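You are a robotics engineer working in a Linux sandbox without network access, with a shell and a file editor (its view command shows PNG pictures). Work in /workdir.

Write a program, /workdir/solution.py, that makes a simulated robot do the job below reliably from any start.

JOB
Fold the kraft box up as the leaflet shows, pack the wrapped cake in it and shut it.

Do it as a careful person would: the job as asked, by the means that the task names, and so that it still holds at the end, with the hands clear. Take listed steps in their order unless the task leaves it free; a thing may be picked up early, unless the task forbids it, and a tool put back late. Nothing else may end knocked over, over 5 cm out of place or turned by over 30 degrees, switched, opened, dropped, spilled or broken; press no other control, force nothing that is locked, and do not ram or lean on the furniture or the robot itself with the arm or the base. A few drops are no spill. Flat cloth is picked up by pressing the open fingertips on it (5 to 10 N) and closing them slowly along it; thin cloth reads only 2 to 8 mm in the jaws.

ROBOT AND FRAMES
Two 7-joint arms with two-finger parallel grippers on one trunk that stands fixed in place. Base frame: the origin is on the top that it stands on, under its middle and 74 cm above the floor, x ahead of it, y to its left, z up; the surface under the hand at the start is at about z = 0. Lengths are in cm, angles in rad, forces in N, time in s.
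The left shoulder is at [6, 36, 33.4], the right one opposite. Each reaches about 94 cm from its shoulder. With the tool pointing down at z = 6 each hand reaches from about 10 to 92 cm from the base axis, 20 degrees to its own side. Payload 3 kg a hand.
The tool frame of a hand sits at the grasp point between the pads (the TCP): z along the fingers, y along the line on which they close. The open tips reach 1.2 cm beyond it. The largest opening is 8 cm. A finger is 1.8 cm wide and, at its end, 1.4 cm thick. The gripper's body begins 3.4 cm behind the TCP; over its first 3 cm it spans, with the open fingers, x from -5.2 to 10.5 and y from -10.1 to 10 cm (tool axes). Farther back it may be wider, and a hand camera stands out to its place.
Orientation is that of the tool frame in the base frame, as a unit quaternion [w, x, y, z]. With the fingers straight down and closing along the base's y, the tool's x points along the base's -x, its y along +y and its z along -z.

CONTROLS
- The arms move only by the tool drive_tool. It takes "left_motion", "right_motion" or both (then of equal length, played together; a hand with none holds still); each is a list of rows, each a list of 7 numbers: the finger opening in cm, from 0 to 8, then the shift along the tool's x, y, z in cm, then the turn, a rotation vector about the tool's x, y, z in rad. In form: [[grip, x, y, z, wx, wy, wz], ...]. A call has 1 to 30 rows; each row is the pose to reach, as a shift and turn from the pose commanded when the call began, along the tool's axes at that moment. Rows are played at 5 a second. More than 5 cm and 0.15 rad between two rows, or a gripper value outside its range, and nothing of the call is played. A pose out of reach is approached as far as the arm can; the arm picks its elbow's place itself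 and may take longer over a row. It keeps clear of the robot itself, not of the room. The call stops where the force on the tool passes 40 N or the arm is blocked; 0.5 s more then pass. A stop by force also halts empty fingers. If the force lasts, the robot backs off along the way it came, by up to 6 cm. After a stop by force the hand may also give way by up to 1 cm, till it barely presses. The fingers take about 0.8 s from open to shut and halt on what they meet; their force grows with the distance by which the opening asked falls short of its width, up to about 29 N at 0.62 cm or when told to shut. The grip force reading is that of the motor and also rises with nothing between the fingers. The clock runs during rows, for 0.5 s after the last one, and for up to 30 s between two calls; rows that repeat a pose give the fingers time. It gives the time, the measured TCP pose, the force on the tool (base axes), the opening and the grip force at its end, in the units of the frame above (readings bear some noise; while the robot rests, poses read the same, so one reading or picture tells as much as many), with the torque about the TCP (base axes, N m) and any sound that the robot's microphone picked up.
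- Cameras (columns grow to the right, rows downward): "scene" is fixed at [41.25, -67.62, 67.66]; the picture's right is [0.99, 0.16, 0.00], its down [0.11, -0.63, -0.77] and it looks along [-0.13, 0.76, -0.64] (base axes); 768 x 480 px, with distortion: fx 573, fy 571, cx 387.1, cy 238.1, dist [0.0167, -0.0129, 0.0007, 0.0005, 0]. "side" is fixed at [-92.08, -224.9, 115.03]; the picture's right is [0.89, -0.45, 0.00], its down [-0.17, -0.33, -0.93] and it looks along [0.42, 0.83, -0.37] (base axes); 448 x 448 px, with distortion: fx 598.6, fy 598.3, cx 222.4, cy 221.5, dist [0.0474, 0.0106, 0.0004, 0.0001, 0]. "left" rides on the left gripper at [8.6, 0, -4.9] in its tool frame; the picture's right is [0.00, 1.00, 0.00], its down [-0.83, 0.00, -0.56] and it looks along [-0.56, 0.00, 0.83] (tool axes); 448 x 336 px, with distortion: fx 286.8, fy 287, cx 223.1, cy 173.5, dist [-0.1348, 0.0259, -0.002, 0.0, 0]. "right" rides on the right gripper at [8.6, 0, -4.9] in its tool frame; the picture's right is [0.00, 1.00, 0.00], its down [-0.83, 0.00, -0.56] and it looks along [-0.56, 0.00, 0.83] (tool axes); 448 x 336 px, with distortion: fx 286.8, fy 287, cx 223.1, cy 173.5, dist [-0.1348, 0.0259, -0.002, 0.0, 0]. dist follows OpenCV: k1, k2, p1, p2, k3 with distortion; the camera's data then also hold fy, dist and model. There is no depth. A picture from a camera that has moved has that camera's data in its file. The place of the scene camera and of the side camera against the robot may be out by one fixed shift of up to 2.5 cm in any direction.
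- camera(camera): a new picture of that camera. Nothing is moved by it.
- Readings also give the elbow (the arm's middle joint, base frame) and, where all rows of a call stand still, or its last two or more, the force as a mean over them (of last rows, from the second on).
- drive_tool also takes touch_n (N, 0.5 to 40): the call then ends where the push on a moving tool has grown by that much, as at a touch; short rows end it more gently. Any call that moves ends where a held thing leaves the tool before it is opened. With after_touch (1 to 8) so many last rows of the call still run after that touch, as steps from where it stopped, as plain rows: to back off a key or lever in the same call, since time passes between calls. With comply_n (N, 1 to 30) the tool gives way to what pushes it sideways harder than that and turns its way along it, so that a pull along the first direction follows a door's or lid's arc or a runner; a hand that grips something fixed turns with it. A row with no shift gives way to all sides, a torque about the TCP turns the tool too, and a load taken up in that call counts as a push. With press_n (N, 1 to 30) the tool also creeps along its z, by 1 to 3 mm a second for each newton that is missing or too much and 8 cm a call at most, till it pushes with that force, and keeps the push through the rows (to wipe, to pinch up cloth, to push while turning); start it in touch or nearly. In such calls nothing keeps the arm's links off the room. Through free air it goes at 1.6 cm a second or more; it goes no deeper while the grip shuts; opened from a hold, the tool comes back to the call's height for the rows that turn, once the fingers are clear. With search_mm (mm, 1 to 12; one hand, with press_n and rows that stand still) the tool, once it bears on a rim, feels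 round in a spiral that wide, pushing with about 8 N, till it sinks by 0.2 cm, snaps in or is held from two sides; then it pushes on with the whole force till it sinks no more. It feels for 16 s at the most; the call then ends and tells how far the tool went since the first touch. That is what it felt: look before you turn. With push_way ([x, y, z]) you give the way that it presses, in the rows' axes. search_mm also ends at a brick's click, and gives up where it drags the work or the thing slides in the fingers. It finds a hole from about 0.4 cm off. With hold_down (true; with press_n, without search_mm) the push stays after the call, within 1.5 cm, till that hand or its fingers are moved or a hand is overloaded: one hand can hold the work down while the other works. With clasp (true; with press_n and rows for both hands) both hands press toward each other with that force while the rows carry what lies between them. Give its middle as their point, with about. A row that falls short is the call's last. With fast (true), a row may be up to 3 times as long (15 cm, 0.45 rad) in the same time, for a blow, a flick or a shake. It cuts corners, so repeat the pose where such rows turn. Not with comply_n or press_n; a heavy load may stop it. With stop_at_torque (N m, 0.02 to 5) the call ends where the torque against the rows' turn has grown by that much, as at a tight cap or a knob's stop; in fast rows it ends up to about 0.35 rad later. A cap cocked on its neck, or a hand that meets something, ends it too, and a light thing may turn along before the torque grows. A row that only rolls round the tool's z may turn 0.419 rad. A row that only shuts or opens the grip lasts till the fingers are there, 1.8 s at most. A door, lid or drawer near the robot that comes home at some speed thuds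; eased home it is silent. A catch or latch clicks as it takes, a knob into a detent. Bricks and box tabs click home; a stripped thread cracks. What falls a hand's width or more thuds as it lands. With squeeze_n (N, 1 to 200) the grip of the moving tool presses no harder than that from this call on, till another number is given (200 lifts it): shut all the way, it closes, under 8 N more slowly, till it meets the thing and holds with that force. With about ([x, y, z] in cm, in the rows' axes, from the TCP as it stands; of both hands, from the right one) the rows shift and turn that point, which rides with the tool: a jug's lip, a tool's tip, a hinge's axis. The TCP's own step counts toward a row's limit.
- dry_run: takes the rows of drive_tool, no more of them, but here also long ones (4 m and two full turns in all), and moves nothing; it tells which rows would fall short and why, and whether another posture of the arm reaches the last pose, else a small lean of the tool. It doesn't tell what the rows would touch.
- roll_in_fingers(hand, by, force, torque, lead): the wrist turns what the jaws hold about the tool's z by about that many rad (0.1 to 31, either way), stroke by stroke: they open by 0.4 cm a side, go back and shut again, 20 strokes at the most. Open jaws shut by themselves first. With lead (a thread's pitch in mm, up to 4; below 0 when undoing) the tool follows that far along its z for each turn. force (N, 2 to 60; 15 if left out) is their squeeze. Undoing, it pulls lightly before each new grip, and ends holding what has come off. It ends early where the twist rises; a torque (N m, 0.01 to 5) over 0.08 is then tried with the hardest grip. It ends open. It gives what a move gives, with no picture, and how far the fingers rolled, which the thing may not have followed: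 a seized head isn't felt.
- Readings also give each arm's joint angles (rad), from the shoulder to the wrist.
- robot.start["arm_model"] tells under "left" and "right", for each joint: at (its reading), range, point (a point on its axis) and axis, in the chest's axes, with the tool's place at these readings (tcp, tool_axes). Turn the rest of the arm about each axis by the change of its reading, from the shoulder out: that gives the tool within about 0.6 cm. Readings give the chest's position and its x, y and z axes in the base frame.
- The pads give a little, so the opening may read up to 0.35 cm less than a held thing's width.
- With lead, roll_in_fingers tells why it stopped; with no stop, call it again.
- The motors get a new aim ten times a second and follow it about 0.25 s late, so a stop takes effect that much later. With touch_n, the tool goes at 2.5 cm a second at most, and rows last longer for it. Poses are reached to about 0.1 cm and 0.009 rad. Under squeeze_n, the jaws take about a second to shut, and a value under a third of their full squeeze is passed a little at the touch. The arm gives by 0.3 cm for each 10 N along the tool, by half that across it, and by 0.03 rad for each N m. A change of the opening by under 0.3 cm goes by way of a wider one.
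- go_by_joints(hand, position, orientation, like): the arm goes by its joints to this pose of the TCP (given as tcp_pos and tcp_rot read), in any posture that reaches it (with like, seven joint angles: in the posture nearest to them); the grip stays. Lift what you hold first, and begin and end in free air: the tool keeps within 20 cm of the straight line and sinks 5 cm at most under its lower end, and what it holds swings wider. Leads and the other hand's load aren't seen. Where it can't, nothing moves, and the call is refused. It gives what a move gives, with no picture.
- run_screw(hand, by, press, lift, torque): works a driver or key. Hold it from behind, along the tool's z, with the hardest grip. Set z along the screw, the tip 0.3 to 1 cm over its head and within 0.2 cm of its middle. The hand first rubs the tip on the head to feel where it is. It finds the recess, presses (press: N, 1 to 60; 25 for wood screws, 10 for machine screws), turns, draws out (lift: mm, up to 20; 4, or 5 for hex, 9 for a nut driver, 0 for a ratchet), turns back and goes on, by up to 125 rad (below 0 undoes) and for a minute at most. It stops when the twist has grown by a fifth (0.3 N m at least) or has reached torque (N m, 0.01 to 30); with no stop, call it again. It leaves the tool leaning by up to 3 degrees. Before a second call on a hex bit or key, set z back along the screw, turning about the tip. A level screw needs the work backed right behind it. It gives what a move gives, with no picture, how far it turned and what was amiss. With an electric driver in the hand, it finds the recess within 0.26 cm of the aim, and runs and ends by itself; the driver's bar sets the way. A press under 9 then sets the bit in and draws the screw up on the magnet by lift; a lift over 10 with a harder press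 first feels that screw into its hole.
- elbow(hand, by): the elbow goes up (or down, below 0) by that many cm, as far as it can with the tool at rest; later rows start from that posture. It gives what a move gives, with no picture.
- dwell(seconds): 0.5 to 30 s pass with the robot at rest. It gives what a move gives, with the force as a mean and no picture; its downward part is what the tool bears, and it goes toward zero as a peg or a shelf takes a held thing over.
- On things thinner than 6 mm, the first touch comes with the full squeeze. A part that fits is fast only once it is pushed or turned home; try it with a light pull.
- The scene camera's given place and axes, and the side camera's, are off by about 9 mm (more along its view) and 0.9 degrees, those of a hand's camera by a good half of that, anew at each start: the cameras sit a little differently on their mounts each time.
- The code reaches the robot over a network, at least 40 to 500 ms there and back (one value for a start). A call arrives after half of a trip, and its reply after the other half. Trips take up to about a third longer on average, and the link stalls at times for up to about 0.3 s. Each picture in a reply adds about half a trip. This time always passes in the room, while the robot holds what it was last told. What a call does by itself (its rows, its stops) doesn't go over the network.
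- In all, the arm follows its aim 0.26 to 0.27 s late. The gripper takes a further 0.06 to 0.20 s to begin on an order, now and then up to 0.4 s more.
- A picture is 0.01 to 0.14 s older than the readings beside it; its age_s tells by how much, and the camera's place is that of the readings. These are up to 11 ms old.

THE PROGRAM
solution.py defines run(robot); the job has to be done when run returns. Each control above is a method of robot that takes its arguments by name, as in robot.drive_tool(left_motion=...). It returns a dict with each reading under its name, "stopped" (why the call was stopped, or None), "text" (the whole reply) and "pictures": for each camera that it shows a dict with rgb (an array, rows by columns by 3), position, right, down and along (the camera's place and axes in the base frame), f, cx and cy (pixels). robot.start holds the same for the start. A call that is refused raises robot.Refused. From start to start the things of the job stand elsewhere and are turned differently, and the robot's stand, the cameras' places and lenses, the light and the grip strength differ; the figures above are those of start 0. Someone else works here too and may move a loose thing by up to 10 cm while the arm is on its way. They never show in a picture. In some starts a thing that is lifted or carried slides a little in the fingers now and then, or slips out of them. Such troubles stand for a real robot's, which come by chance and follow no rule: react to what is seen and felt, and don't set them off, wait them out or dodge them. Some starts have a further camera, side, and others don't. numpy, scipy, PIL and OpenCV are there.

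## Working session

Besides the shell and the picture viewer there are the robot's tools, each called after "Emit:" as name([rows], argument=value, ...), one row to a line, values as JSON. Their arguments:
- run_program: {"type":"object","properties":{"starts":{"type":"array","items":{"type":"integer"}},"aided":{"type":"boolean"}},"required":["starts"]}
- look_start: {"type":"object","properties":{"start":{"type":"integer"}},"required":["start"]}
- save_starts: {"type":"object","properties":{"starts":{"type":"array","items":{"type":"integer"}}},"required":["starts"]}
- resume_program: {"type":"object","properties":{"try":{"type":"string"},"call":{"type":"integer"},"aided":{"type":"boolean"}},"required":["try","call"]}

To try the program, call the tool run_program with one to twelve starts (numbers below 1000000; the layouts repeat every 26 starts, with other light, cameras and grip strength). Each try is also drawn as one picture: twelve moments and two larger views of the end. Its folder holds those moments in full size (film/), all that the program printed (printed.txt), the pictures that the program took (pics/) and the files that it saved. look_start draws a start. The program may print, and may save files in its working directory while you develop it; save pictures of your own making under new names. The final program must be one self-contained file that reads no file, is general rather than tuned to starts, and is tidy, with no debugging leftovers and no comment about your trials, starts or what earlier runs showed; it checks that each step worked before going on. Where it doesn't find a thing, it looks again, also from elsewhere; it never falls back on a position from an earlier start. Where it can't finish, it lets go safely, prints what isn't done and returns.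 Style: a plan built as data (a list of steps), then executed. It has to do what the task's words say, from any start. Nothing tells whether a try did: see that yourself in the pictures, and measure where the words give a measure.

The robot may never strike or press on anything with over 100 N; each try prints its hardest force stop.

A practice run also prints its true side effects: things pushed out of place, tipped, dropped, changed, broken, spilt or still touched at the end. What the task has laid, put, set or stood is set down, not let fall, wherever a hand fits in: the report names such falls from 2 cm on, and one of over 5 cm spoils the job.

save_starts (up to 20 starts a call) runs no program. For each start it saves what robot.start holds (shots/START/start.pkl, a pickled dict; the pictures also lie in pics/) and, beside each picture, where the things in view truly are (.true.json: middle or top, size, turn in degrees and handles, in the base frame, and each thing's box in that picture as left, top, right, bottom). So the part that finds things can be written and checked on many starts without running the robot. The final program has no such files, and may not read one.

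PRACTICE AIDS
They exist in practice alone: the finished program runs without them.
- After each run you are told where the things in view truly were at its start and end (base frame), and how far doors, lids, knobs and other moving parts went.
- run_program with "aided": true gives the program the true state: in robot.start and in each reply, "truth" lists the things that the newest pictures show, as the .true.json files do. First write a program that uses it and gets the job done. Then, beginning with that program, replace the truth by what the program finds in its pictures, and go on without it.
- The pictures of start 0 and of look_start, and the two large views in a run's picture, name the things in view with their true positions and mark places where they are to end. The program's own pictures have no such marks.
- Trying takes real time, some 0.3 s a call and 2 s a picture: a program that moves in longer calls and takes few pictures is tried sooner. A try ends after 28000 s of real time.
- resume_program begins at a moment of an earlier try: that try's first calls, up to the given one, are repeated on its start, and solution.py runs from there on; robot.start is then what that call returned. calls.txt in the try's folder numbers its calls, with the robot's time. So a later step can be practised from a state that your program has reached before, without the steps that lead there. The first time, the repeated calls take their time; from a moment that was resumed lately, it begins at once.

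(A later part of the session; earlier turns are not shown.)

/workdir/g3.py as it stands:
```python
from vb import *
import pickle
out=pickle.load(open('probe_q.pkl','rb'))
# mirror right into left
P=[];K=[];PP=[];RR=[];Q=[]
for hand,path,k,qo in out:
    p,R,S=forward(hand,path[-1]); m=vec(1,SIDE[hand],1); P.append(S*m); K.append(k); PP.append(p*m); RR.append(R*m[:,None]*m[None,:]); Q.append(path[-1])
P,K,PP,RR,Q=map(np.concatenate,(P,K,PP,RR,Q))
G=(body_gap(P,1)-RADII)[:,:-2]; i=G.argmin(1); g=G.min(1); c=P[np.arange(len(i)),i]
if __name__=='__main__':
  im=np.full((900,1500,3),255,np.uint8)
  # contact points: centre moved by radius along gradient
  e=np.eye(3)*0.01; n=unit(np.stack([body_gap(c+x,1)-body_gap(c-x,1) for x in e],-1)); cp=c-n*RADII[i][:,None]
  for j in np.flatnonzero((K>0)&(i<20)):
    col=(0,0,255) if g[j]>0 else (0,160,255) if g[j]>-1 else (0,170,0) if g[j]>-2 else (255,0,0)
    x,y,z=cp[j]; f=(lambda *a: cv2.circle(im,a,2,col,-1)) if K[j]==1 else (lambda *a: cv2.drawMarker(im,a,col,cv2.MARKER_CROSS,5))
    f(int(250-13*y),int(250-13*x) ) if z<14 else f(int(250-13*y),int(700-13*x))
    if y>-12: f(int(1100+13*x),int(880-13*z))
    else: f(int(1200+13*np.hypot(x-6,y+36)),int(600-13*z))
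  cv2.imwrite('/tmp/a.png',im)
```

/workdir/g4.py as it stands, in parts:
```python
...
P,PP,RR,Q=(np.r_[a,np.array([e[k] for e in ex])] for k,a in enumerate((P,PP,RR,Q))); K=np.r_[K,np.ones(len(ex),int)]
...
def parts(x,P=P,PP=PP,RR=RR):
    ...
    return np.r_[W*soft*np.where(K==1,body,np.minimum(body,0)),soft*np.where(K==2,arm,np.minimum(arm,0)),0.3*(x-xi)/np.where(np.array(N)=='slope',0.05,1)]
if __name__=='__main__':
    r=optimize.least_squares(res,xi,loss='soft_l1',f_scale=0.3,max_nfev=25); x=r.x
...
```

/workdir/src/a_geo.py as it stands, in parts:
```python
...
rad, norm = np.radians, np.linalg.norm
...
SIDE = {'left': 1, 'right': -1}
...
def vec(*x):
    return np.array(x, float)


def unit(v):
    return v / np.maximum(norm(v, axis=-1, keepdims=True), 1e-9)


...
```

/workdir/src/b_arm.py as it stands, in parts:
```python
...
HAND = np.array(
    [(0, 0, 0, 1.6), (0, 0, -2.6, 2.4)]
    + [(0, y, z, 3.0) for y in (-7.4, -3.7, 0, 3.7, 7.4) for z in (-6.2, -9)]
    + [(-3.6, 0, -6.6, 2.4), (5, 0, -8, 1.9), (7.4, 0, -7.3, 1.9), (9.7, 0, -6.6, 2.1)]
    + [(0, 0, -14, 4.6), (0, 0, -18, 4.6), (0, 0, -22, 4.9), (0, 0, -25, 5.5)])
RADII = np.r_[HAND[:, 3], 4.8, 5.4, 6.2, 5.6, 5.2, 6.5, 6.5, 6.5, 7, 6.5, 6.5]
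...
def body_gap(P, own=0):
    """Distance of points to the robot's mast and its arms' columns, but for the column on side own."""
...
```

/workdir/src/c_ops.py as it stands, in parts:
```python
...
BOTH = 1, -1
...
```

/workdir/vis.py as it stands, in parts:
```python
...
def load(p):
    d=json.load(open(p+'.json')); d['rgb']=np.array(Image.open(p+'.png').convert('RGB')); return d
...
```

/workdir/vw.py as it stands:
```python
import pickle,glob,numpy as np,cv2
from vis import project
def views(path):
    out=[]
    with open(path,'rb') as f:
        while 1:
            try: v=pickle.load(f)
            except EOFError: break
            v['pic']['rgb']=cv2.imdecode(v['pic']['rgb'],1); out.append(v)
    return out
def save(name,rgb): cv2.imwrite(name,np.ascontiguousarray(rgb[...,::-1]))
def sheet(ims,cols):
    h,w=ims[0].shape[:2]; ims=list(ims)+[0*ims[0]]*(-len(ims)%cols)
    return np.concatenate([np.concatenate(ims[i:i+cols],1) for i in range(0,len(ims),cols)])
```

```bash
cd /workdir
cp -r src src_old16
cat > g5.py <<'E'
from g4 import *
x=pickle.load(open('gfit.pkl','rb')); print({k:round(float(v),2) for k,v in zip(N,x)})
D=parts(x); B=D[...,:3].reshape(len(D),-1); g=B.min(1); i,o=np.divmod(B.argmin(1),3)
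print(np.bincount(K))
G=(body_gap(P,1)-RADII)[:,:-2]
for j in np.flatnonzero((K==1)&(g>1.0))[:60]:
    k=G[j].argmin(); print(j,'g %.1f'%g[j],i[j],o[j],'old %.1f #%d'%(G[j].min(),k),P[j,k].round(0),'tcp',PP[j].round(0),'z',RR[j][:,2].round(1),Q[j].round(1))
E
python3 g5.py | cut -c1-200
```

```text
25
{'mx': 1.51, 'my': 3.38, 'mz': 8.52, 'mr': 5.06, 'px': 1.4, 'pz': 3.08, 'slope': 0.22, 'r1': 2.62, 'r2': 1.0, 'bx': 15.31, 'by': 9.42, 'bz': 20.15, 'br': 7.34, 'sr': 7.03, 'sz': 34.47, 'sl': 1.85, 'sw
[1096 1978 1017]
15 g 1.3 1 1 old -0.3 #2 [ 8. -1. 11.] tcp [ 7. -8.  5.] z [-0.6 -0.1 -0.8] [ 1.1  0.4  0.3  2.4  1.   0.7 -2.3]
51 g 1.0 0 1 old -1.0 #10 [ 7. -1. 12.] tcp [ 6. -8.  5.] z [-0.6  0.  -0.8] [1.3 0.4 0.1 2.4 1.  0.7 1. ]
202 g 3.8 1 2 old -1.6 #3 [ 12. -22.  27.] tcp [  9. -18.  17.] z [-0.  -0.3 -1. ] [1.5 0.2 0.  2.4 0.1 0.2 1.8]
211 g 17.1 39 1 old 0.2 #15 [15. 28. 14.] tcp [25. 30.  9.] z [ 0.2  0.8 -0.5] [ 0.4  0.1  0.5  3.  -0.9  1.1  1.4]
247 g 1.5 1 1 old -1.0 #22 [ 2. -0. 30.] tcp [9. 3. 8.] z [-0.1  0.4 -0.9] [1.4 0.2 0.  2.6 0.1 0.8 0.8]
265 g 1.3 34 1 old -1.9 #22 [-1.  4. 35.] tcp [ 8.  2. 13.] z [ 0.1  0.3 -0.9] [ 1.4 -0.   0.2  2.7 -0.1  0.9  1. ]
269 g 2.2 35 1 old -1.4 #22 [-1.  3. 36.] tcp [ 9. -1. 14.] z [ 0.1  0.2 -1. ] [ 1.4 -0.   0.1  2.6 -0.1  0.8  0.8]
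275 g 1.5 1 1 old -1.9 #22 [-1.  4. 35.] tcp [ 8.  3. 13.] z [ 0.1  0.4 -0.9] [ 1.3 -0.   0.2  2.7 -0.1  0.9  1. ]
279 g 1.6 35 1 old -0.2 #15 [ 1.  4. 24.] tcp [ 9.  3. 15.] z [-0.   0.5 -0.9] [ 1.3 -0.   0.2  2.6 -0.   1.1  1. ]
282 g 1.4 1 1 old -1.3 #22 [-0.  5. 33.] tcp [ 7.  5. 11.] z [-0.   0.4 -0.9] [ 1.3 -0.   0.2  2.8  0.   0.8  1.1]
286 g 1.1 31 1 old -1.0 #10 [ 1. -4. 22.] tcp [ 6. -2. 14.] z [-0.  -0.3 -0.9] [ 1.7 -0.1 -0.1  3.   0.1 -0.1 -2.5]
310 g 1.4 42 1 old -2.2 #22 [-1. -1. 35.] tcp [  9. -12.  17.] z [ 0.5  0.  -0.9] [ 0.8  0.2  0.9  2.4 -0.8  0.9  1.7]
407 g 3.0 39 1 old 0.1 #22 [ 6.  4. 22.] tcp [ 14. -15.  10.] z [ 0.4 -0.4 -0.8] [ 2.6  0.7 -1.1  2.5 -0.6 -0.2 -0.9]
408 g 3.0 16 2 old 0.0 #22 [ 7.  3. 21.] tcp [ 14. -17.  10.] z [ 0.4 -0.4 -0.8] [ 2.5  0.7 -1.   2.5 -0.6 -0.3 -0.9]
411 g 2.8 16 2 old 0.2 #23 [ 4.  3. 26.] tcp [ 14. -18.  10.] z [ 0.3 -0.5 -0.8] [ 2.4  0.7 -1.   2.5 -0.5 -0.3 -0.9]
412 g 3.0 16 2 old 0.1 #23 [ 4.  4. 26.] tcp [ 13. -17.   9.] z [ 0.4 -0.4 -0.8] [ 2.5  0.7 -1.   2.5 -0.6 -0.3 -0.9]
420 g 2.2 39 1 old -0.2 #22 [ 6.  4. 21.] tcp [ 12. -15.  10.] z [ 0.4 -0.5 -0.8] [ 2.6  0.7 -1.1  2.5 -0.6 -0.3 -1. ]
488 g 1.0 39 1 old 1.1 #19 [-1. -1. 43.] tcp [16. -4. 25.] z [ 0.7 -0.1 -0.7] [ 1.5 -0.3  0.   2.7 -1.   0.9 -1.8]
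490 g 1.6 40 1 old -1.6 #22 [-3.  6. 38.] tcp [11. -3. 21.] z [ 0.6  0.1 -0.8] [ 1.6 -0.1  0.   2.6 -0.7  1.1 -1.9]
492 g 3.8 42 1 old -0.4 #22 [ 0.  4. 35.] tcp [15. -5. 18.] z [ 0.6  0.1 -0.8] [ 1.6 -0.  -0.   2.5 -0.9  1.  -2.2]
493 g 4.1 42 1 old -0.2 #22 [-0.  5. 36.] tcp [15. -3. 20.] z [ 0.6  0.2 -0.8] [ 1.6 -0.1  0.   2.6 -0.8  1.1 -1.7]
494 g 1.0 39 1 old 0.9 #19 [-1. -1. 42.] tcp [15. -1. 23.] z [ 0.7  0.  -0.8] [ 1.6 -0.3  0.   2.7 -0.9  1.  -1.7]
495 g 2.7 42 1 old -2.1 #22 [-1.  5. 32.] tcp [16.  5. 14.] z [ 0.6  0.5 -0.6] [ 1.6  0.1  0.   2.6 -0.7  1.2 -1.7]
499 g 2.9 42 1 old -1.4 #22 [-2.  5. 38.] tcp [12. -3. 21.] z [ 0.6  0.2 -0.8] [ 1.6 -0.1  0.   2.6 -0.7  1.1 -2. ]
565 g 1.1 42 1 old -3.7 #22 [ 2.  0. 23.] tcp [ 7. 18.  8.] z [-0.2  0.9 -0.3] [ 1.4  0.4  0.1  2.6  0.   1.4 -2. ]
566 g 1.2 31 1 old -1.8 #11 [4. 5. 9.] tcp [ 6. 16.  4.] z [-0.3  0.6 -0.7] [ 1.3  0.2  0.1  2.8  0.3  0.8 -2.7]
613 g 1.0 1 1 old -2.4 #0 [ 4. -2.  6.] tcp [ 4. -2.  6.] z [-0.8  0.3 -0.6] [ 1.   0.4  0.3  2.4  0.7  1.  -3.1]
711 g 1.3 16 1 old -1.3 #11 [7. 2. 9.] tcp [10. 13.  5.] z [-0.1  0.6 -0.8] [ 1.9  0.2 -0.4  2.8  0.1  0.8 -2.4]
715 g 1.4 30 1 old -1.8 #11 [6. 3. 9.] tcp [ 8. 14.  6.] z [-0.3  0.7 -0.6] [ 1.8  0.3 -0.4  2.7  0.3  1.1 -2.7]
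809 g 2.2 42 1 old -2.7 #22 [ 3. -2. 24.] tcp [ 16. -12.   7.] z [ 0.7  0.1 -0.7] [ 1.4  0.5  0.2  2.3 -1.2  1.  -0.7]
810 g 2.8 42 1 old -1.9 #22 [ 1. -4. 29.] tcp [ 18. -14.  15.] z [ 0.8  0.1 -0.5] [ 1.4  0.3  0.2  2.2 -1.2  1.2 -0.6]
820 g 1.5 4 1 old -1.6 #3 [ 5.  5. 10.] tcp [12. -1.  3.] z [ 0.2 -0.1 -1. ] [ 1.7  0.4 -0.4  2.6 -1.5  0.   0.4]
967 g 1.9 18 1 old -0.1 #22 [-2. -3. 43.] tcp [ 4. -9. 21.] z [-0.1  0.1 -1. ] [ 1.8 -0.1 -0.3  2.5  0.2  0.8 -0.6]
979 g 1.1 19 1 old -1.5 #3 [5. 5. 7.] tcp [16.  2.  8.] z [ 0.7 -0.3 -0.6] [ 0.6  0.2  0.9  2.8 -1.9  1.   1.5]
986 g 1.4 19 1 old -0.7 #3 [6. 4. 5.] tcp [17. -0.  6.] z [ 0.7 -0.5 -0.5] [ 0.6  0.4  0.8  2.8 -2.3  1.2  1.7]
1017 g 1.0 18 1 old -1.0 #2 [7. 2. 7.] tcp [ 8. 12.  9.] z [-0.2  0.8 -0.6] [1.2 0.2 0.2 2.6 0.  1.2 1.2]
1048 g 1.6 1 1 old -0.6 #2 [ 2. -8. 13.] tcp [ 5. -4.  4.] z [-0.5  0.1 -0.9] [ 1.   0.3  0.4  2.6  0.7  0.5 -0.4]
1128 g 1.8 42 1 old -2.5 #22 [-1.  3. 33.] tcp [10. 11. 14.] z [ 0.2  0.7 -0.6] [ 0.7  0.1  0.9  2.6 -0.3  1.3 -0.4]
1135 g 2.1 42 1 old -2.0 #22 [-0.  3. 33.] tcp [12. 14. 16.] z [ 0.2  0.8 -0.5] [ 0.7  0.1  0.9  2.6 -0.3  1.5 -0.1]
1140 g 1.3 42 1 old -3.2 #22 [-1.  3. 32.] tcp [ 8. 13. 12.] z [ 0.1  0.8 -0.6] [ 0.7  0.2  0.9  2.6 -0.2  1.3 -0.4]
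1141 g 2.9 42 1 old -1.8 #22 [-2.  5. 34.] tcp [11. 11. 15.] z [ 0.2  0.7 -0.7] [ 0.7 -0.1  0.9  2.7 -0.2  1.3 -0.2]
1170 g 2.6 35 1 old -0.2 #22 [ 0.  1. 37.] tcp [14. -3. 18.] z [ 0.4  0.3 -0.9] [ 1.1 -0.   0.4  2.5 -0.5  1.   1.4]
1174 g 4.0 42 1 old -0.0 #22 [ 1.  4. 35.] tcp [17.  0. 17.] z [ 0.6  0.3 -0.8] [ 1.1 -0.   0.5  2.6 -0.7  1.1  1.5]
1175 g 2.3 42 1 old -0.4 #22 [-2. -0. 43.] tcp [14. -5. 26.] z [ 0.5  0.3 -0.8] [ 1.1 -0.1  0.5  2.4 -0.5  1.2  1.4]
1179 g 1.0 39 1 old 0.7 #19 [-1. -2. 41.] tcp [14.  1. 20.] z [ 0.6  0.1 -0.8] [ 1.1 -0.3  0.5  2.8 -0.6  0.9  1.5]
1180 g 2.1 42 1 old -1.0 #22 [-2.  1. 40.] tcp [13. -5. 23.] z [ 0.5  0.2 -0.8] [ 1.1 -0.1  0.5  2.5 -0.6  1.1  1.4]
1183 g 3.3 42 1 old -0.8 #22 [-1.  5. 38.] tcp [19.  1. 26.] z [ 0.8  0.4 -0.5] [ 1.1 -0.1  0.6  2.5 -0.9  1.5  1.6]
1212 g 3.8 44 1 old -1.0 #23 [ 3.  6. 22.] tcp [20. -9.  6.] z [ 0.5 -0.3 -0.8] [ 2.4  0.7 -0.9  2.7 -0.  -0.3  0.7]
1218 g 4.7 44 1 old -0.1 #22 [ 6.  7. 17.] tcp [21. -7.  5.] z [ 0.5 -0.2 -0.8] [ 2.4  0.7 -1.   2.7 -0.1 -0.2  0.5]
1220 g 15.1 39 1 old 1.7 #2 [14. 25. 12.] tcp [22. 26.  7.] z [ 0.2  0.7 -0.7] [-0.3  0.2  1.2  2.9 -1.   1.1 -0.2]
1221 g 13.3 39 1 old 1.7 #2 [14. 24. 11.] tcp [23. 26.  7.] z [ 0.3  0.7 -0.6] [-0.2  0.2  1.2  3.  -1.   1.1  0. ]
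1235 g 1.3 0 1 old -1.1 #0 [ 3. -5.  8.] tcp [ 3. -5.  8.] z [-0.7 -0.1 -0.7] [ 1.4  0.3  0.1  2.5  1.2  0.8 -0.7]
1270 g 2.3 42 1 old -1.9 #22 [ 1.  2. 31.] tcp [17. -6. 15.] z [ 0.8  0.2 -0.6] [ 1.4  0.2  0.2  2.5 -1.   1.1 -1.7]
1417 g 1.2 32 1 old -1.9 #0 [5. 3. 9.] tcp [5. 3. 9.] z [-0.4 -0.1 -0.9] [ 1.2 -0.   0.4  2.9  1.2  0.4 -2. ]
1436 g 1.4 42 1 old -2.4 #22 [-0.  1. 33.] tcp [10. -7. 13.] z [ 0.3  0.2 -0.9] [ 1.2  0.1  0.4  2.5 -0.6  0.8  0.5]
1437 g 3.6 42 1 old 0.3 #22 [ 1. -1. 38.] tcp [ 9. -8. 17.] z [ 0.   0.1 -1. ] [ 1.4 -0.   0.1  2.5 -0.   0.7 -1.6]
1438 g 3.9 42 1 old 0.7 #22 [ 0. -2. 40.] tcp [ 9. -9. 19.] z [ 0.   0.1 -1. ] [ 1.5 -0.   0.1  2.5 -0.1  0.8 -1.5]
1441 g 2.3 42 1 old -0.7 #22 [-1. -1. 41.] tcp [ 7. -7. 19.] z [ 0.   0.1 -1. ] [ 1.5 -0.1  0.1  2.5 -0.   0.8 -1.5]
1445 g 1.6 42 1 old -2.0 #22 [-2.  2. 37.] tcp [ 8. -4. 16.] z [ 0.1  0.2 -1. ] [ 1.5 -0.1  0.1  2.6 -0.2  0.8 -1.2]
1446 g 3.1 42 1 old -0.5 #22 [-1. -3. 39.] tcp [  8. -10.  18.] z [ 0.1  0.1 -1. ] [ 1.5  0.   0.1  2.4 -0.1  0.8 -1.6]
```

View /workdir/start0/pics/000_side.png

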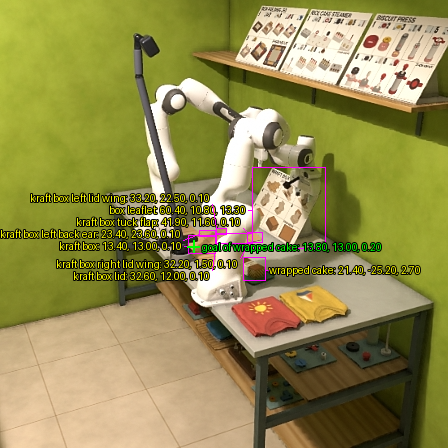

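```bash
cd /workdir && cat > g6.py <<'E'
from g4 import P,K,PP,RR,Q,W,n0
from vb import *
import pickle
x0=dict(mx=3.,my=4.,mz=10.,mr=3.,px=2.5,slope=0.3,r1=3.,r2=3.,bx=15.3,by=9.4,bz=20.,br=7.,
        pe=7.4,pr=3.,qy=8.6,qz=-11.,qr=2.2,ty=8.7,tz=-5.1,tr=2.0,b0=6.2,b1=5.6,b2=5.2,o0=8.,o1=7.5,o2=7.,l7=4.8,wr=5.4,f0=4.6,f1=4.6,f2=4.9,f3=5.5,bb=2.4,cam=2.1)
N=list(x0); xi=np.array(list(x0.values()))
H0=len(HAND); wrist=P[:,H0+1]; fore=unit(wrist-P[:,H0+5]); bulge=(P[:,H0+2]-wrist)/8
def rbox(X,c,h,r): return norm(np.maximum(abs(X-c)-(h-r),0),axis=-1)-r
def parts(x):
    v=type('V',(),dict(zip(N,x)))
    H=[(0,s*4.7,0,1.2) for s in BOTH]+[(0,s*5.5,-2.3,1.5) for s in BOTH]
    H+=[(0,y*v.pe,z,v.pr) for y in (-1,-.5,0,.5,1) for z in (-6.2,-9)]+[(0,s*v.qy,v.qz,v.qr) for s in BOTH]+[(0,s*v.ty,v.tz,v.tr) for s in BOTH]
    H+=[(-3.6,0,-6.6,v.bb),(5,0,-8,1.9),(7.4,0,-7.3,1.9),(9.7,0,-6.6,v.cam),(0,0,-14,v.f0),(0,0,-18,v.f1),(0,0,-22,v.f2),(0,0,-25,v.f3)]
    H=np.array(H); X=np.concatenate([PP[:,None]+H[:,:3]@np.swapaxes(RR,1,2),P[:,H0:H0+2],np.stack([wrist+o*bulge-k*fore for o,k in((v.o0,0),(v.o1,6),(v.o2,12))],1),P[:,H0+5:H0+7]],1)
    r=np.r_[H[:,3],v.l7,v.wr,v.b0,v.b1,v.b2,6.5,6.5]
    x_,y,z=X[...,0],X[...,1],X[...,2]
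    d0=rbox(X,vec(v.mx-15,0,v.mz-20),vec(15,v.my,20),v.mr)
    d1=np.hypot((x_-v.px+v.slope*z)/np.hypot(1,v.slope),y)-(v.r1+(v.r2-v.r1)*z/40)
    d2=np.minimum(*(rbox(X,vec(v.bx-15,36*s,v.bz-20),vec(15,v.by,20),v.br) for s in BOTH))
    return np.stack([d0,d1,d2],-1)-r[:,None]
def res(x):
    g=parts(x).min((1,2)); g=np.where(K==1,g,np.minimum(g,0))
    return np.r_[W*np.where(g>0,2,1)*g,0.7*(x-xi)/np.where(np.array(N)=='slope',0.05,1)]
if __name__=='__main__':
    r=optimize.least_squares(res,xi,loss='soft_l1',f_scale=0.4,max_nfev=30); x=r.x
    print({k:round(float(v),2) for k,v in zip(N,x)}); pickle.dump(x,open('gfit6.pkl','wb'))
    D=parts(x); F=D.reshape(len(D),-1); i,o=np.divmod(F.argmin(1),3); g=F.min(1)
    for grp,(a,b) in dict(fing=(0,4),palm=(4,14),back=(14,16),front=(16,18),bb=(18,19),cam=(19,22),fl=(22,26),l7=(26,28),fore=(28,31),up=(31,33)).items():
        for k in range(3):
            m=(i>=a)&(i<b)&(o==k)
            if (m&(K==1)).sum()>3: print(grp,['foot','pole','base'][k],(m&(K==1)).sum(),np.percentile(g[m&(K==1)],[2,20,50,80,98,100]).round(1),'free',(m&(K==0)).sum(),np.percentile(np.r_[g[m&(K==0)],0],[0,10,50]).round(1))
    print('real',g[n0:].round(1))
E
time python3 g6.py; cat chain.py diag.py; grep -A9 '^24\|layout 24' c_a.txt c_b.txt | cut -c1-200 | head -30
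```

```text
25
{'mx': 4.63, 'my': 5.53, 'mz': 12.34, 'mr': 6.39, 'px': 1.09, 'slope': 0.16, 'r1': 3.2, 'r2': 1.17, 'bx': 16.26, 'by': 10.45, 'bz': 21.01, 'br': 8.69, 'pe': 7.73, 'pr': 2.31, 'qy': 6.37, 'qz': -11.98, 'qr': 3.02, 'ty': 7.89, 'tz': -5.06, 'tr': 2.15, 'b0': 3.51, 'b1': 2.31, 'b2': 2.61, 'o0': 6.36, 'o1': 5.38, 'o2': 3.69, 'l7': 4.36, 'wr': 5.08, 'f0': 4.43, 'f1': 4.27, 'f2': 3.95, 'f3': 3.8, 'bb': 2.53, 'cam': 1.2}
fing foot 353 [-1.2 -0.6 -0.2  0.2  1.1  2.6] free 53 [-1.1 -0.6  0. ]
fing pole 112 [-0.4 -0.1 -0.   0.1  0.3  1.7] free 19 [-0.2 -0.2  0.5]
fing base 17 [-0.4 -0.2 -0.   0.1  0.3  0.3] free 82 [-0.3  0.5  3.9]
palm foot 82 [-0.8 -0.4 -0.1  0.1  0.6  0.7] free 35 [-0.6 -0.4  0.1]
palm pole 86 [-0.8 -0.4 -0.1  0.1  0.5  1.3] free 5 [-0.2 -0.2  0.2]
palm base 36 [-0.8 -0.6 -0.1  0.2  0.7  0.7] free 56 [-0.4 -0.   3. ]
back foot 17 [-1.1 -0.3 -0.   0.4  0.4  0.4] free 12 [-1.6 -0.6  0.1]
back pole 74 [-1.7 -0.9 -0.3  0.2  0.8  1.9] free 16 [-1.7 -1.5 -0.6]
front foot 207 [-0.8 -0.3 -0.1  0.1  0.6  1. ] free 66 [-1.  -0.6  0. ]
front pole 266 [-0.5 -0.2 -0.1  0.1  0.2  2.2] free 3 [0.  0.1 0.4]
front base 76 [-0.8 -0.3 -0.1  0.2  0.5  1.8] free 108 [-0.7  0.3  3.5]
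bb foot 16 [-1.2 -0.8  0.   0.2  0.3  0.4] free 9 [-0.7 -0.4  0.7]
bb pole 60 [-1.1 -0.5 -0.2  0.1  0.8  1. ] free 13 [-0.3 -0.2  0.2]
cam foot 31 [-0.9 -0.6 -0.2  0.1  0.4  0.5] free 42 [-0.5 -0.3  0.2]
cam pole 182 [-0.7 -0.5 -0.1  0.1  0.5  1.7] free 27 [-1.1 -0.6  0.5]
cam base 22 [-1.  -0.4 -0.   0.1  0.4  0.6] free 62 [-1.3  0.1  2.7]
fl pole 201 [-0.4 -0.2 -0.1  0.1  0.3  0.6] free 22 [-0.3 -0.1  0.3]
l7 pole 18 [-2.1 -0.6  0.   0.2  0.5  0.6] free 6 [-2.5 -2.5 -0.9]
fore pole 100 [-3.1 -0.7  0.6  1.6  2.6  2.7] free 303 [-4.5 -1.8  0.4]
up pole 17 [-4.7 -2.9 -0.9 -0.2  0.9  0.9] free 21 [-4.8 -2.8 -0.3]
real [ 2.6  0.   0.5 -0.4  0.1 -0.1 -0.5  3.3 -0.7 -0.6 -0.7 -0.6 -0.6 -0.6 -0.9 -0.1 -0.1  0.2  0.2  0.1 -0.1 -0.   0.2 -0.  -0. ]
from diag import *
def nearest(r,jobs):
    out=[]
    for job,w in product(jobs,SIDE):
        g=(OTHER[w],job['grasp']) if job['grasp'] else None
        live=np.flatnonzero(np.isfinite(r.cost[r.layer(g)]))
        if len(live):
            sp=r.room.fold_room(r.places[live],r.room.card_room(r.places[live],card_points(*job['states'])),job,w,r.state,-4); i=sp.argmax(); out.append((sp[i],r.places[live[i]],job,w))
    out.sort(key=lambda x:-x[0])
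    return ''.join('\n      %.1f %s %s %s %s'%(sp,(p*[1,1,57.3]).round(),w,j['choice'],why(r.room,p,j,w,r.state)) for sp,p,j,w in out[:2])+' least %.1f card %.1f'%(r.least,r.card_room(r.places[r.start][None])[0])
N=int(sys.argv[1])
for s in map(int,sys.argv[2:]):
    room,place=room_of(s); state={}; held=None; print('==',s,place[:2],np.degrees(place[2]).round()); T=time.process_time(); takes=0
    for _,b,*ch in PLAN[:N]:
      while variants(b,state,*ch):
        r=Routes(room,place,state,held); jobs=variants(b,state,*ch); name=b.__name__
        try: job,w,legs,spare=choose(r,jobs); place=legs[-1][1][-1] if legs else place
        except Failed: print(name,'NONE',np.isfinite(r.cost[0]).sum(),nearest(r,jobs)); job=jobs[0]; state={**state,**job['after']}; held=None; continue
        takes+=sum(g!=held for g,p in legs)
        print('%-10s %-5s %s spare %.1f'%(name,w,np.r_[place[:2],np.degrees(wrap(place[2]))].round(),spare),job['choice'],[(g[0][0]+str(g[1][0])[0],len(p)) for g,p in legs],why(room,place,job,w,state) if spare<1.3 else '',flush=True)
        state={**state,**job['after']}; held=(OTHER[w],job['grasp']) if job['grasp'] else None
        if b is lower_cake: room=room.without_cake()
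    print('takes',takes,'cpu %.0f'%(time.process_time()-T))
from feas import *
def why(room,place,job,worker,state):
    hands={'work':worker,'hold':OTHER[worker]}; P=place[None]; out={}
    def put(k,v): out[k]=min(out.get(k,99),round(float(v),1))
    pts=card_points(*job['states']); X=placed(P,pts)
    put('card/things',0.6+0.8*room.things_gap(X).min()); put('card/body',1+0.8*body_gap(X[:,pts[:,2]>0.5]).min(initial=99)); put('table',room.on_table(P,job['ground'])[0])
    for fr in key_frames(job['moves'],{'hold':grasp_way(state,job['grasp'])} if job['grasp'] else {}):
        S=dict(room.parked)
        for r,w in fr.items():
            h=hands[r]; q,sp,s=posture(h,*posed(place,*w[:2])); S[h]=s
            m=np.minimum((q-LOWEST)*LEVER,(HIGHEST-q)*LEVER)
            put(r+(' q%d'%(m.argmin()+1) if m.min()<sp+1e-6 else ' swing'),sp)
            b=(body_gap(s,SIDE[h])-RADII)[:-2]; put(r+' body%d'%b.argmin(),b.min()); put(r+' things',(room.things_gap(s)-RADII).min())
        put('arms',arm_gap(S['left'],S['right'],RADII+SWAY))
    return {k:v for k,v in sorted(out.items(),key=lambda x:x[1]) if v<min(out.values())+1.2}
def draw(room,place,state,name,extra=()):
    im=np.full((700,900,3),255,np.uint8); px=lambda P:np.c_[450-5*np.atleast_2d(P)[:,1],420-5*np.atleast_2d(P)[:,0]].astype(np.int32)
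    for s in (1,-1): cv2.circle(im,tuple(map(int,px(vec(6,36*s))[0])),46,(0,0,0))
    cv2.circle(im,(450,420),27,(0,0,0))
    for e in room.edges: cv2.line(im,(0,420-5*e),(900,420-5*e),(150,150,150))
    for pl_,sz,c in ((room.tray,TRAY,(0,150,0)),(room.leaflet,LEAFLET,(200,0,0))):
        cv2.polylines(im,[px(placed(pl_,np.pad(rect(-sz[0]/2,sz[0]/2,-sz[1]/2,sz[1]/2),((0,0),(0,1)))))],True,c)
    for p,c in ((place,(0,100,200)),*extra):
        for k in folded(state).values(): cv2.polylines(im,[px(placed(p,k))],True,c)
    return im
if __name__=='__main__':
  ims=[]
  for s in map(int,sys.argv[1:]):
    room,place=room_of(s); state={'front':59,'tuck':63}
    G=np.stack(np.meshgrid(np.arange(-4,41,2.),np.arange(-31,31,2.),rad(np.arange(0,360,10)),indexing='ij'),-1).reshape(-1,3)
    jobs=variants(raise_walls,state,*PLAN[2][1:]); card=room.card_room(G,card_points(*jobs[0]['states'])); res=[]
    for job,w in product(jobs,SIDE):
        sp=room.fold_room(G,card,job,w,-1,state); i=sp.argmax(); res.append((sp[i],G[i],job,w))
    res.sort(key=lambda r:-r[0]); print('==',s)
    for sp,p,job,w in res[:4]: print('  %.1f'%sp,(p*[1,1,57.3]).round(),w,job['choice'],why(room,p,job,w,state))
    ims.append(draw(room,place,state,s,[(res[0][1],(0,0,255))])[100:600,100:800])
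  while len(ims)%2: ims.append(0*ims[0])
  cv2.imwrite('pics/diag.png',np.vstack([np.hstack(ims[i:i+2]) for i in range(0,len(ims),2)]))
real	0m17.213s
user	0m16.443s
sys	0m3.071s
```

```bash
cd /workdir && cat > g7.py <<'E'
from g4 import P,K,PP,RR,Q,W,n0
from vb import *
import pickle
x0=dict(mx=-1.,mz=6.,mr=5.7,px=1.5,slope=0.18,r1=3.,r2=1.6,bx=6.,bz=11.,br=10.2,
        pe=3.,pe2=2.6,pm=2.6,qr=3.,b0=4.5,b1=3.6,b2=3.2,l7=4.8,wr=5.4,f0=4.6,f1=4.6,f2=4.4,f3=4.5,bb=2.4,c0=1.9,c1=1.5,c2=1.5,u0=5.,u1=5.5)
N=list(x0); xi=np.array(list(x0.values())); H0=len(HAND)
Hs=np.array([(0,s*4.7,0) for s in BOTH]+[(0,s*5.5,-2.3) for s in BOTH]+[(0,y,z) for y in (-7.6,-3.8,0,3.8,7.6) for z in (-5.7,-9)]+[(0,s*6.4,-11.8) for s in BOTH])
X=np.concatenate([PP[:,None]+Hs@np.swapaxes(RR,1,2),P[:,12:H0+7]],1)
def parts(x):
    v=type('V',(),dict(zip(N,x)))
    r=np.r_[1.2,1.2,1.5,1.5,v.pe,v.pe2,[v.pm]*6,v.pe,v.pe2,v.qr,v.qr,v.bb,v.c0,v.c1,v.c2,v.f0,v.f1,v.f2,v.f3,v.l7,v.wr,v.b0,v.b1,v.b2,v.u0,v.u1]
    x_,y,z=X[...,0],X[...,1],X[...,2]
    def post(x0,x1,y0,z1,r): return np.sqrt((x_-np.clip(x_,x0,x1))**2+(y-y0)**2+np.maximum(z-z1,0)**2)-r
    d0=post(-8,v.mx,0,v.mz,v.mr)
    d1=np.hypot(x_-v.px+v.slope*z,y)-np.interp(z,[10,40],[v.r1,v.r2])
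    d2=np.minimum(*(post(-1,v.bx,36*s,v.bz,v.br) for s in BOTH))
    return np.stack([d0,d1,d2],-1)-r[:,None]
def res(x):
    g=parts(x).min((1,2)); g=np.where(K==1,g,np.minimum(g,0))
    return np.r_[W*np.where(g>0,2.5,1)*g,0.7*(x-xi)/np.where(np.array(N)=='slope',0.05,1)]
if __name__=='__main__':
    r=optimize.least_squares(res,xi,loss='soft_l1',f_scale=0.6,max_nfev=30); x=r.x
    print({k:round(float(v),2) for k,v in zip(N,x)}); pickle.dump(x,open('gfit7.pkl','wb'))
    D=parts(x); F=D.reshape(len(D),-1); i,o=np.divmod(F.argmin(1),3); g=F.min(1)
    for grp,(a,b) in dict(fing=(0,4),palm=(4,14),back=(14,16),bb=(16,17),cam=(17,20),fl=(20,24),l7=(24,26),fore=(26,29),up=(29,31)).items():
        for k in range(3):
            m=(i>=a)&(i<b)&(o==k)
            if (m&(K==1)).sum()>3: print(grp,['foot','pole','base'][k],(m&(K==1)).sum(),np.percentile(g[m&(K==1)],[2,20,50,80,98,100]).round(1),'free',(m&(K==0)).sum(),np.percentile(np.r_[g[m&(K==0)],0],[0,10,50]).round(1))
    print('real',g[n0:].round(1))
    for j in n0+np.flatnonzero(g[n0:]>1): print(Q[j],PP[j].round(),i[j],X[j,i[j]].round())
    G=(body_gap(P,1)-RADII)[:,:-2]; m=K==2; print('other',np.percentile(G.min(1)[m],[2,20,50,80,98,100]).round(1))
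E
time python3 g7.py; grep -A40 '^== 24' c_a.txt c_b.txt | cut -c1-220 | head -30
```

```text
25
{'mx': -0.7, 'mz': 6.39, 'mr': 5.23, 'px': 0.73, 'slope': 0.14, 'r1': 2.81, 'r2': 1.03, 'bx': 6.16, 'bz': 11.99, 'br': 10.89, 'pe': 2.52, 'pe2': 2.29, 'pm': 2.2, 'qr': 3.0, 'b0': 2.38, 'b1': 0.15, 'b2': 0.44, 'l7': 4.24, 'wr': 4.87, 'f0': 4.44, 'f1': 3.94, 'f2': 3.88, 'f3': 3.63, 'bb': 2.43, 'c0': 0.86, 'c1': 1.65, 'c2': 1.14, 'u0': 4.78, 'u1': 7.24}
fing foot 380 [-1.3 -0.7 -0.3  0.1  1.   1.2] free 54 [-1.3 -0.8 -0.1]
fing pole 113 [-0.6 -0.2 -0.1  0.   0.3  1.6] free 16 [-0.3 -0.2  0.3]
fing base 18 [-0.6 -0.2 -0.1 -0.   0.3  0.4] free 79 [-0.5  0.3  4. ]
palm foot 265 [-1.  -0.5 -0.1  0.1  0.4  0.9] free 93 [-1.3 -0.6 -0.1]
palm pole 342 [-0.9 -0.4 -0.1  0.   0.3  1.6] free 8 [-0.7 -0.6  0.3]
palm base 113 [-1.  -0.5 -0.1  0.1  0.5  1.7] free 172 [-0.9  0.1  3. ]
back foot 20 [-1.3 -0.7 -0.2  0.2  0.3  0.4] free 14 [-1.6 -0.7 -0. ]
back pole 82 [-1.9 -0.8 -0.3  0.2  0.7  1.9] free 17 [-1.8 -1.5 -0.1]
bb foot 15 [-1.3 -0.8 -0.1  0.1  0.3  0.3] free 10 [-1.3 -0.7  0.7]
bb pole 58 [-1.  -0.5 -0.2  0.1  0.6  1. ] free 14 [-0.3 -0.2  0.1]
cam foot 31 [-1.  -0.7 -0.3  0.   0.4  0.5] free 40 [-0.5 -0.4  0.1]
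cam pole 174 [-0.8 -0.5 -0.2  0.1  0.4  0.6] free 19 [-1.  -0.6  0.3]
cam base 22 [-1.3 -0.5 -0.2  0.1  0.3  0.3] free 59 [-1.6 -0.   2.6]
fl pole 199 [-0.6 -0.3 -0.1  0.   0.3  0.5] free 21 [-0.4 -0.2  0.4]
l7 pole 19 [-2.1 -0.7 -0.   0.3  1.1  1.4] free 16 [-2.5 -2.4 -0.6]
fore pole 110 [-3.1 -1.1  0.1  1.6  2.6  2.7] free 310 [-4.6 -1.9  0.2]
up pole 12 [-4.4 -1.5 -0.   0.4  1.1  1.1] free 19 [-2.9 -1.6  0. ]
real [ 2.4  0.1  0.5 -0.9  0.2 -0.1 -0.5  3.2 -0.7 -0.5 -0.6 -0.6 -0.5 -0.6 -0.8 -0.2 -0.7 -0.4 -0.4  0.1 -0.  -0.   0.2 -0.  -0. ]
[ 0.7   0.42  0.91  2.32 -1.31  1.08 -0.67] [ 14. -14.  13.] 26 [ 3. -1. 30.]
[ 0.62 -0.06  0.78  3.03 -2.01  0.58 -0.19] [15. 11.  7.] 15 [11. 20. 16.]
other [-5.6 -2.4 -1.4 -0.7  0.3  0.8]
c_b.txt:== 24 [ 2.2 19.7] -118.0
c_b.txt-lift_flap NONE 49 
c_b.txt-      -0.9 [  -4.   16. -118.] right ('tuck', 1, 1, (-30, 40, -1, 3.5), False) {'hold q4': -0.9, 'hold body10': -0.6}
c_b.txt-      -1.0 [   2.   30. -118.] left ('tuck', 1, -1, (55, 25, -1, 0), False) {'arms': -7.9} least 0.3 card 3.9
c_b.txt-lift_flap NONE 677 
c_b.txt-      -1.0 [ -4.  18. -98.] left ('front', 1, -1, (30, 40, -1, 0), False) {'arms': -2.0, 'work q1': -1.0}
c_b.txt-      -1.1 [ -4.  16. -98.] left ('front', 1, -1, (30, 40, -1, -3.5), False) {'arms': -1.8, 'work body10': -1.1, 'hold body22': -0.7} least 0.3 card 4.6
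c_b.txt-raise_walls left  [  34.  -22. -158.] spare 0.4 ((0, 0, 1), 3.5, 1) [('rt', 37)] {'card/things': 0.4, 'hold things': 0.5}
c_b.txt-turn_ear   left  [  30.  -30. -168.] spare 1.9 ((0, 0, 1), 'front', -1, -1) [('rt', 8)] 
c_b.txt-turn_ear   left  [  30.  -24. -158.] spare 1.3 ((0, 0, 1), 'back', -1, 1) [('rt', 6)] 
c_b.txt-turn_ear   left  [  34.  -20. -178.] spare 0.7 ((0, 0, 1), 'front', 1, -1) [('rt', 15)] {'card/things': 0.7}
c_b.txt-turn_ear   left  [ 32. -14. 162.] spare 1.3 ((-1, 25, -1), 'back', 1, 1) [('rt', 3), ('rt', 7)] 
c_b.txt-roll_side NONE 368 
c_b.txt-      1.9 [ 20. -20. -98.] left ((1, 25, 1), -1, -1) {'work q6': 1.9, 'card/body': 2.3, 'work q1': 2.9, 'work swing': 2.9}
c_b.txt-      1.9 [ 20. -20. -98.] left ((1, 25, -1), -1, -1) {'work q6': 1.9, 'card/body': 2.3, 'work q1': 2.9, 'work swing': 2.9} least 0.3 card 1.3
c_b.txt-roll_side NONE 2023 
c_b.txt-      1.9 [ 20. -20. -98.] left ((1, 25, 1), -1, -1) {'work q6': 1.9, 'card/body': 2.0, 'work q1': 2.9, 'work swing': 2.9}
c_b.txt-      1.9 [ 20. -20. -98.] left ((1, 25, -1), -1, -1) {'work q6': 1.9, 'card/body': 2.0, 'work q1': 2.9, 'work swing': 2.9} least 0.3 card 1.3
c_b.txt-lower_cake left  [ 32. -14. 162.] spare 1.3 (1,) [] 
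c_b.txt-fold_wing NONE 3133 
c_b.txt-      -1.3 [ 12.   4. -48.] right ((0, 0, -1), 1, -1) {'work things': -1.3, 'work swing': -0.8}
c_b.txt-      -2.2 [  18.  -22. -118.] left ((0, 0, 1), -1, -1) {'work swing': -2.2, 'work things': -1.9, 'work q7': -1.1} least 0.3 card 1.3
c_b.txt-fold_wing NONE 3744 
c_b.txt-      -2.1 [ 34. -20.   2.] right ((0, 0, 1), -1, -1) {'work swing': -2.1, 'work q4': -1.9, 'arms': -1.9}
c_b.txt-      -2.1 [ 34. -20.   2.] right ((0, 0, -1), -1, -1) {'work swing': -2.1, 'work q4': -1.9, 'arms': -1.9} least 0.3 card 1.3
c_b.txt-shut_lid   right [  26.   -2. -158.] spare 1.9 (1,) [('rf', 15)] 
c_b.txt-takes 3 cpu 90
c_b.txt-== 25 [14.1 18.3] 113.0
c_b.txt-lift_flap  left  [ 24.  16. 113.] spare 2.4 ('front', -1, 1, (-55, 25, -1, 0), True) [('r0', 8)] 
c_b.txt-lift_flap  left  [ 22.  18. -17.] spare 0.6 ('tuck', 1, 1, (-30, 40, -1, 0), False) [('rf', 26)] {'table': 0.6, 'arms': 1.0, 'hold body19': 1.0}
real	0m5.590s
user	0m6.527s
sys	0m1.249s
```

```bash
cd /workdir && cat > g8.py <<'E'
from g7 import *
out=pickle.load(open('probe_q.pkl','rb')); Hd=np.concatenate([np.full(len(k),SIDE[h]) for h,p,k,qo in out]); Hd=np.r_[Hd,np.zeros(len(P)-len(Hd))]
x=pickle.load(open('gfit7.pkl','rb')); v=dict(zip(N,x)); D=parts(x); g=D[:,:26].min((1,2))
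wrist=P[:,H0+1]; fore=unit(wrist-P[:,H0+5]); b=(P[:,H0+2]-wrist)/8; c=np.cross(fore,b)
# nearest pole point in forearm frame
zs=np.arange(10,60,0.5); pole=np.c_[v['px']-v['slope']*zs,0*zs,zs]; rr=np.interp(zs,[10,40],[v['r1'],v['r2']])
im=np.full((800,1400,3),255,np.uint8)
for j in range(len(P)):
    L=(pole-wrist[j])@np.c_[-fore[j],b[j],c[j]]; d=np.hypot(L[:,1]-4,L[:,2]); k=d.argmin()
    if d[k]<14 and -8<L[k,0]<40 and (g[j]>0.6 or K[j]!=1):
        col=(0,0,255) if K[j]==1 else (0,170,0)
        ox=0 if Hd[j]>=0 else 700
        cv2.circle(im,(int(ox+150+13*L[k,0]),int(200-13*L[k,1])),2,col,-1)
        cv2.circle(im,(int(ox+350+13*L[k,2]),int(620-13*L[k,1])),2,col,-1)
for ox in (0,700):
    cv2.line(im,(ox+150,200),(ox+650,200),(0,0,0)); cv2.drawMarker(im,(ox+150,200),(0,0,0)); cv2.drawMarker(im,(ox+350,620),(0,0,0)); cv2.circle(im,(ox+350,620-104),81,(0,0,0))
cv2.imwrite('/tmp/a.png',im)
E
python3 g8.py
```

```text
25
```

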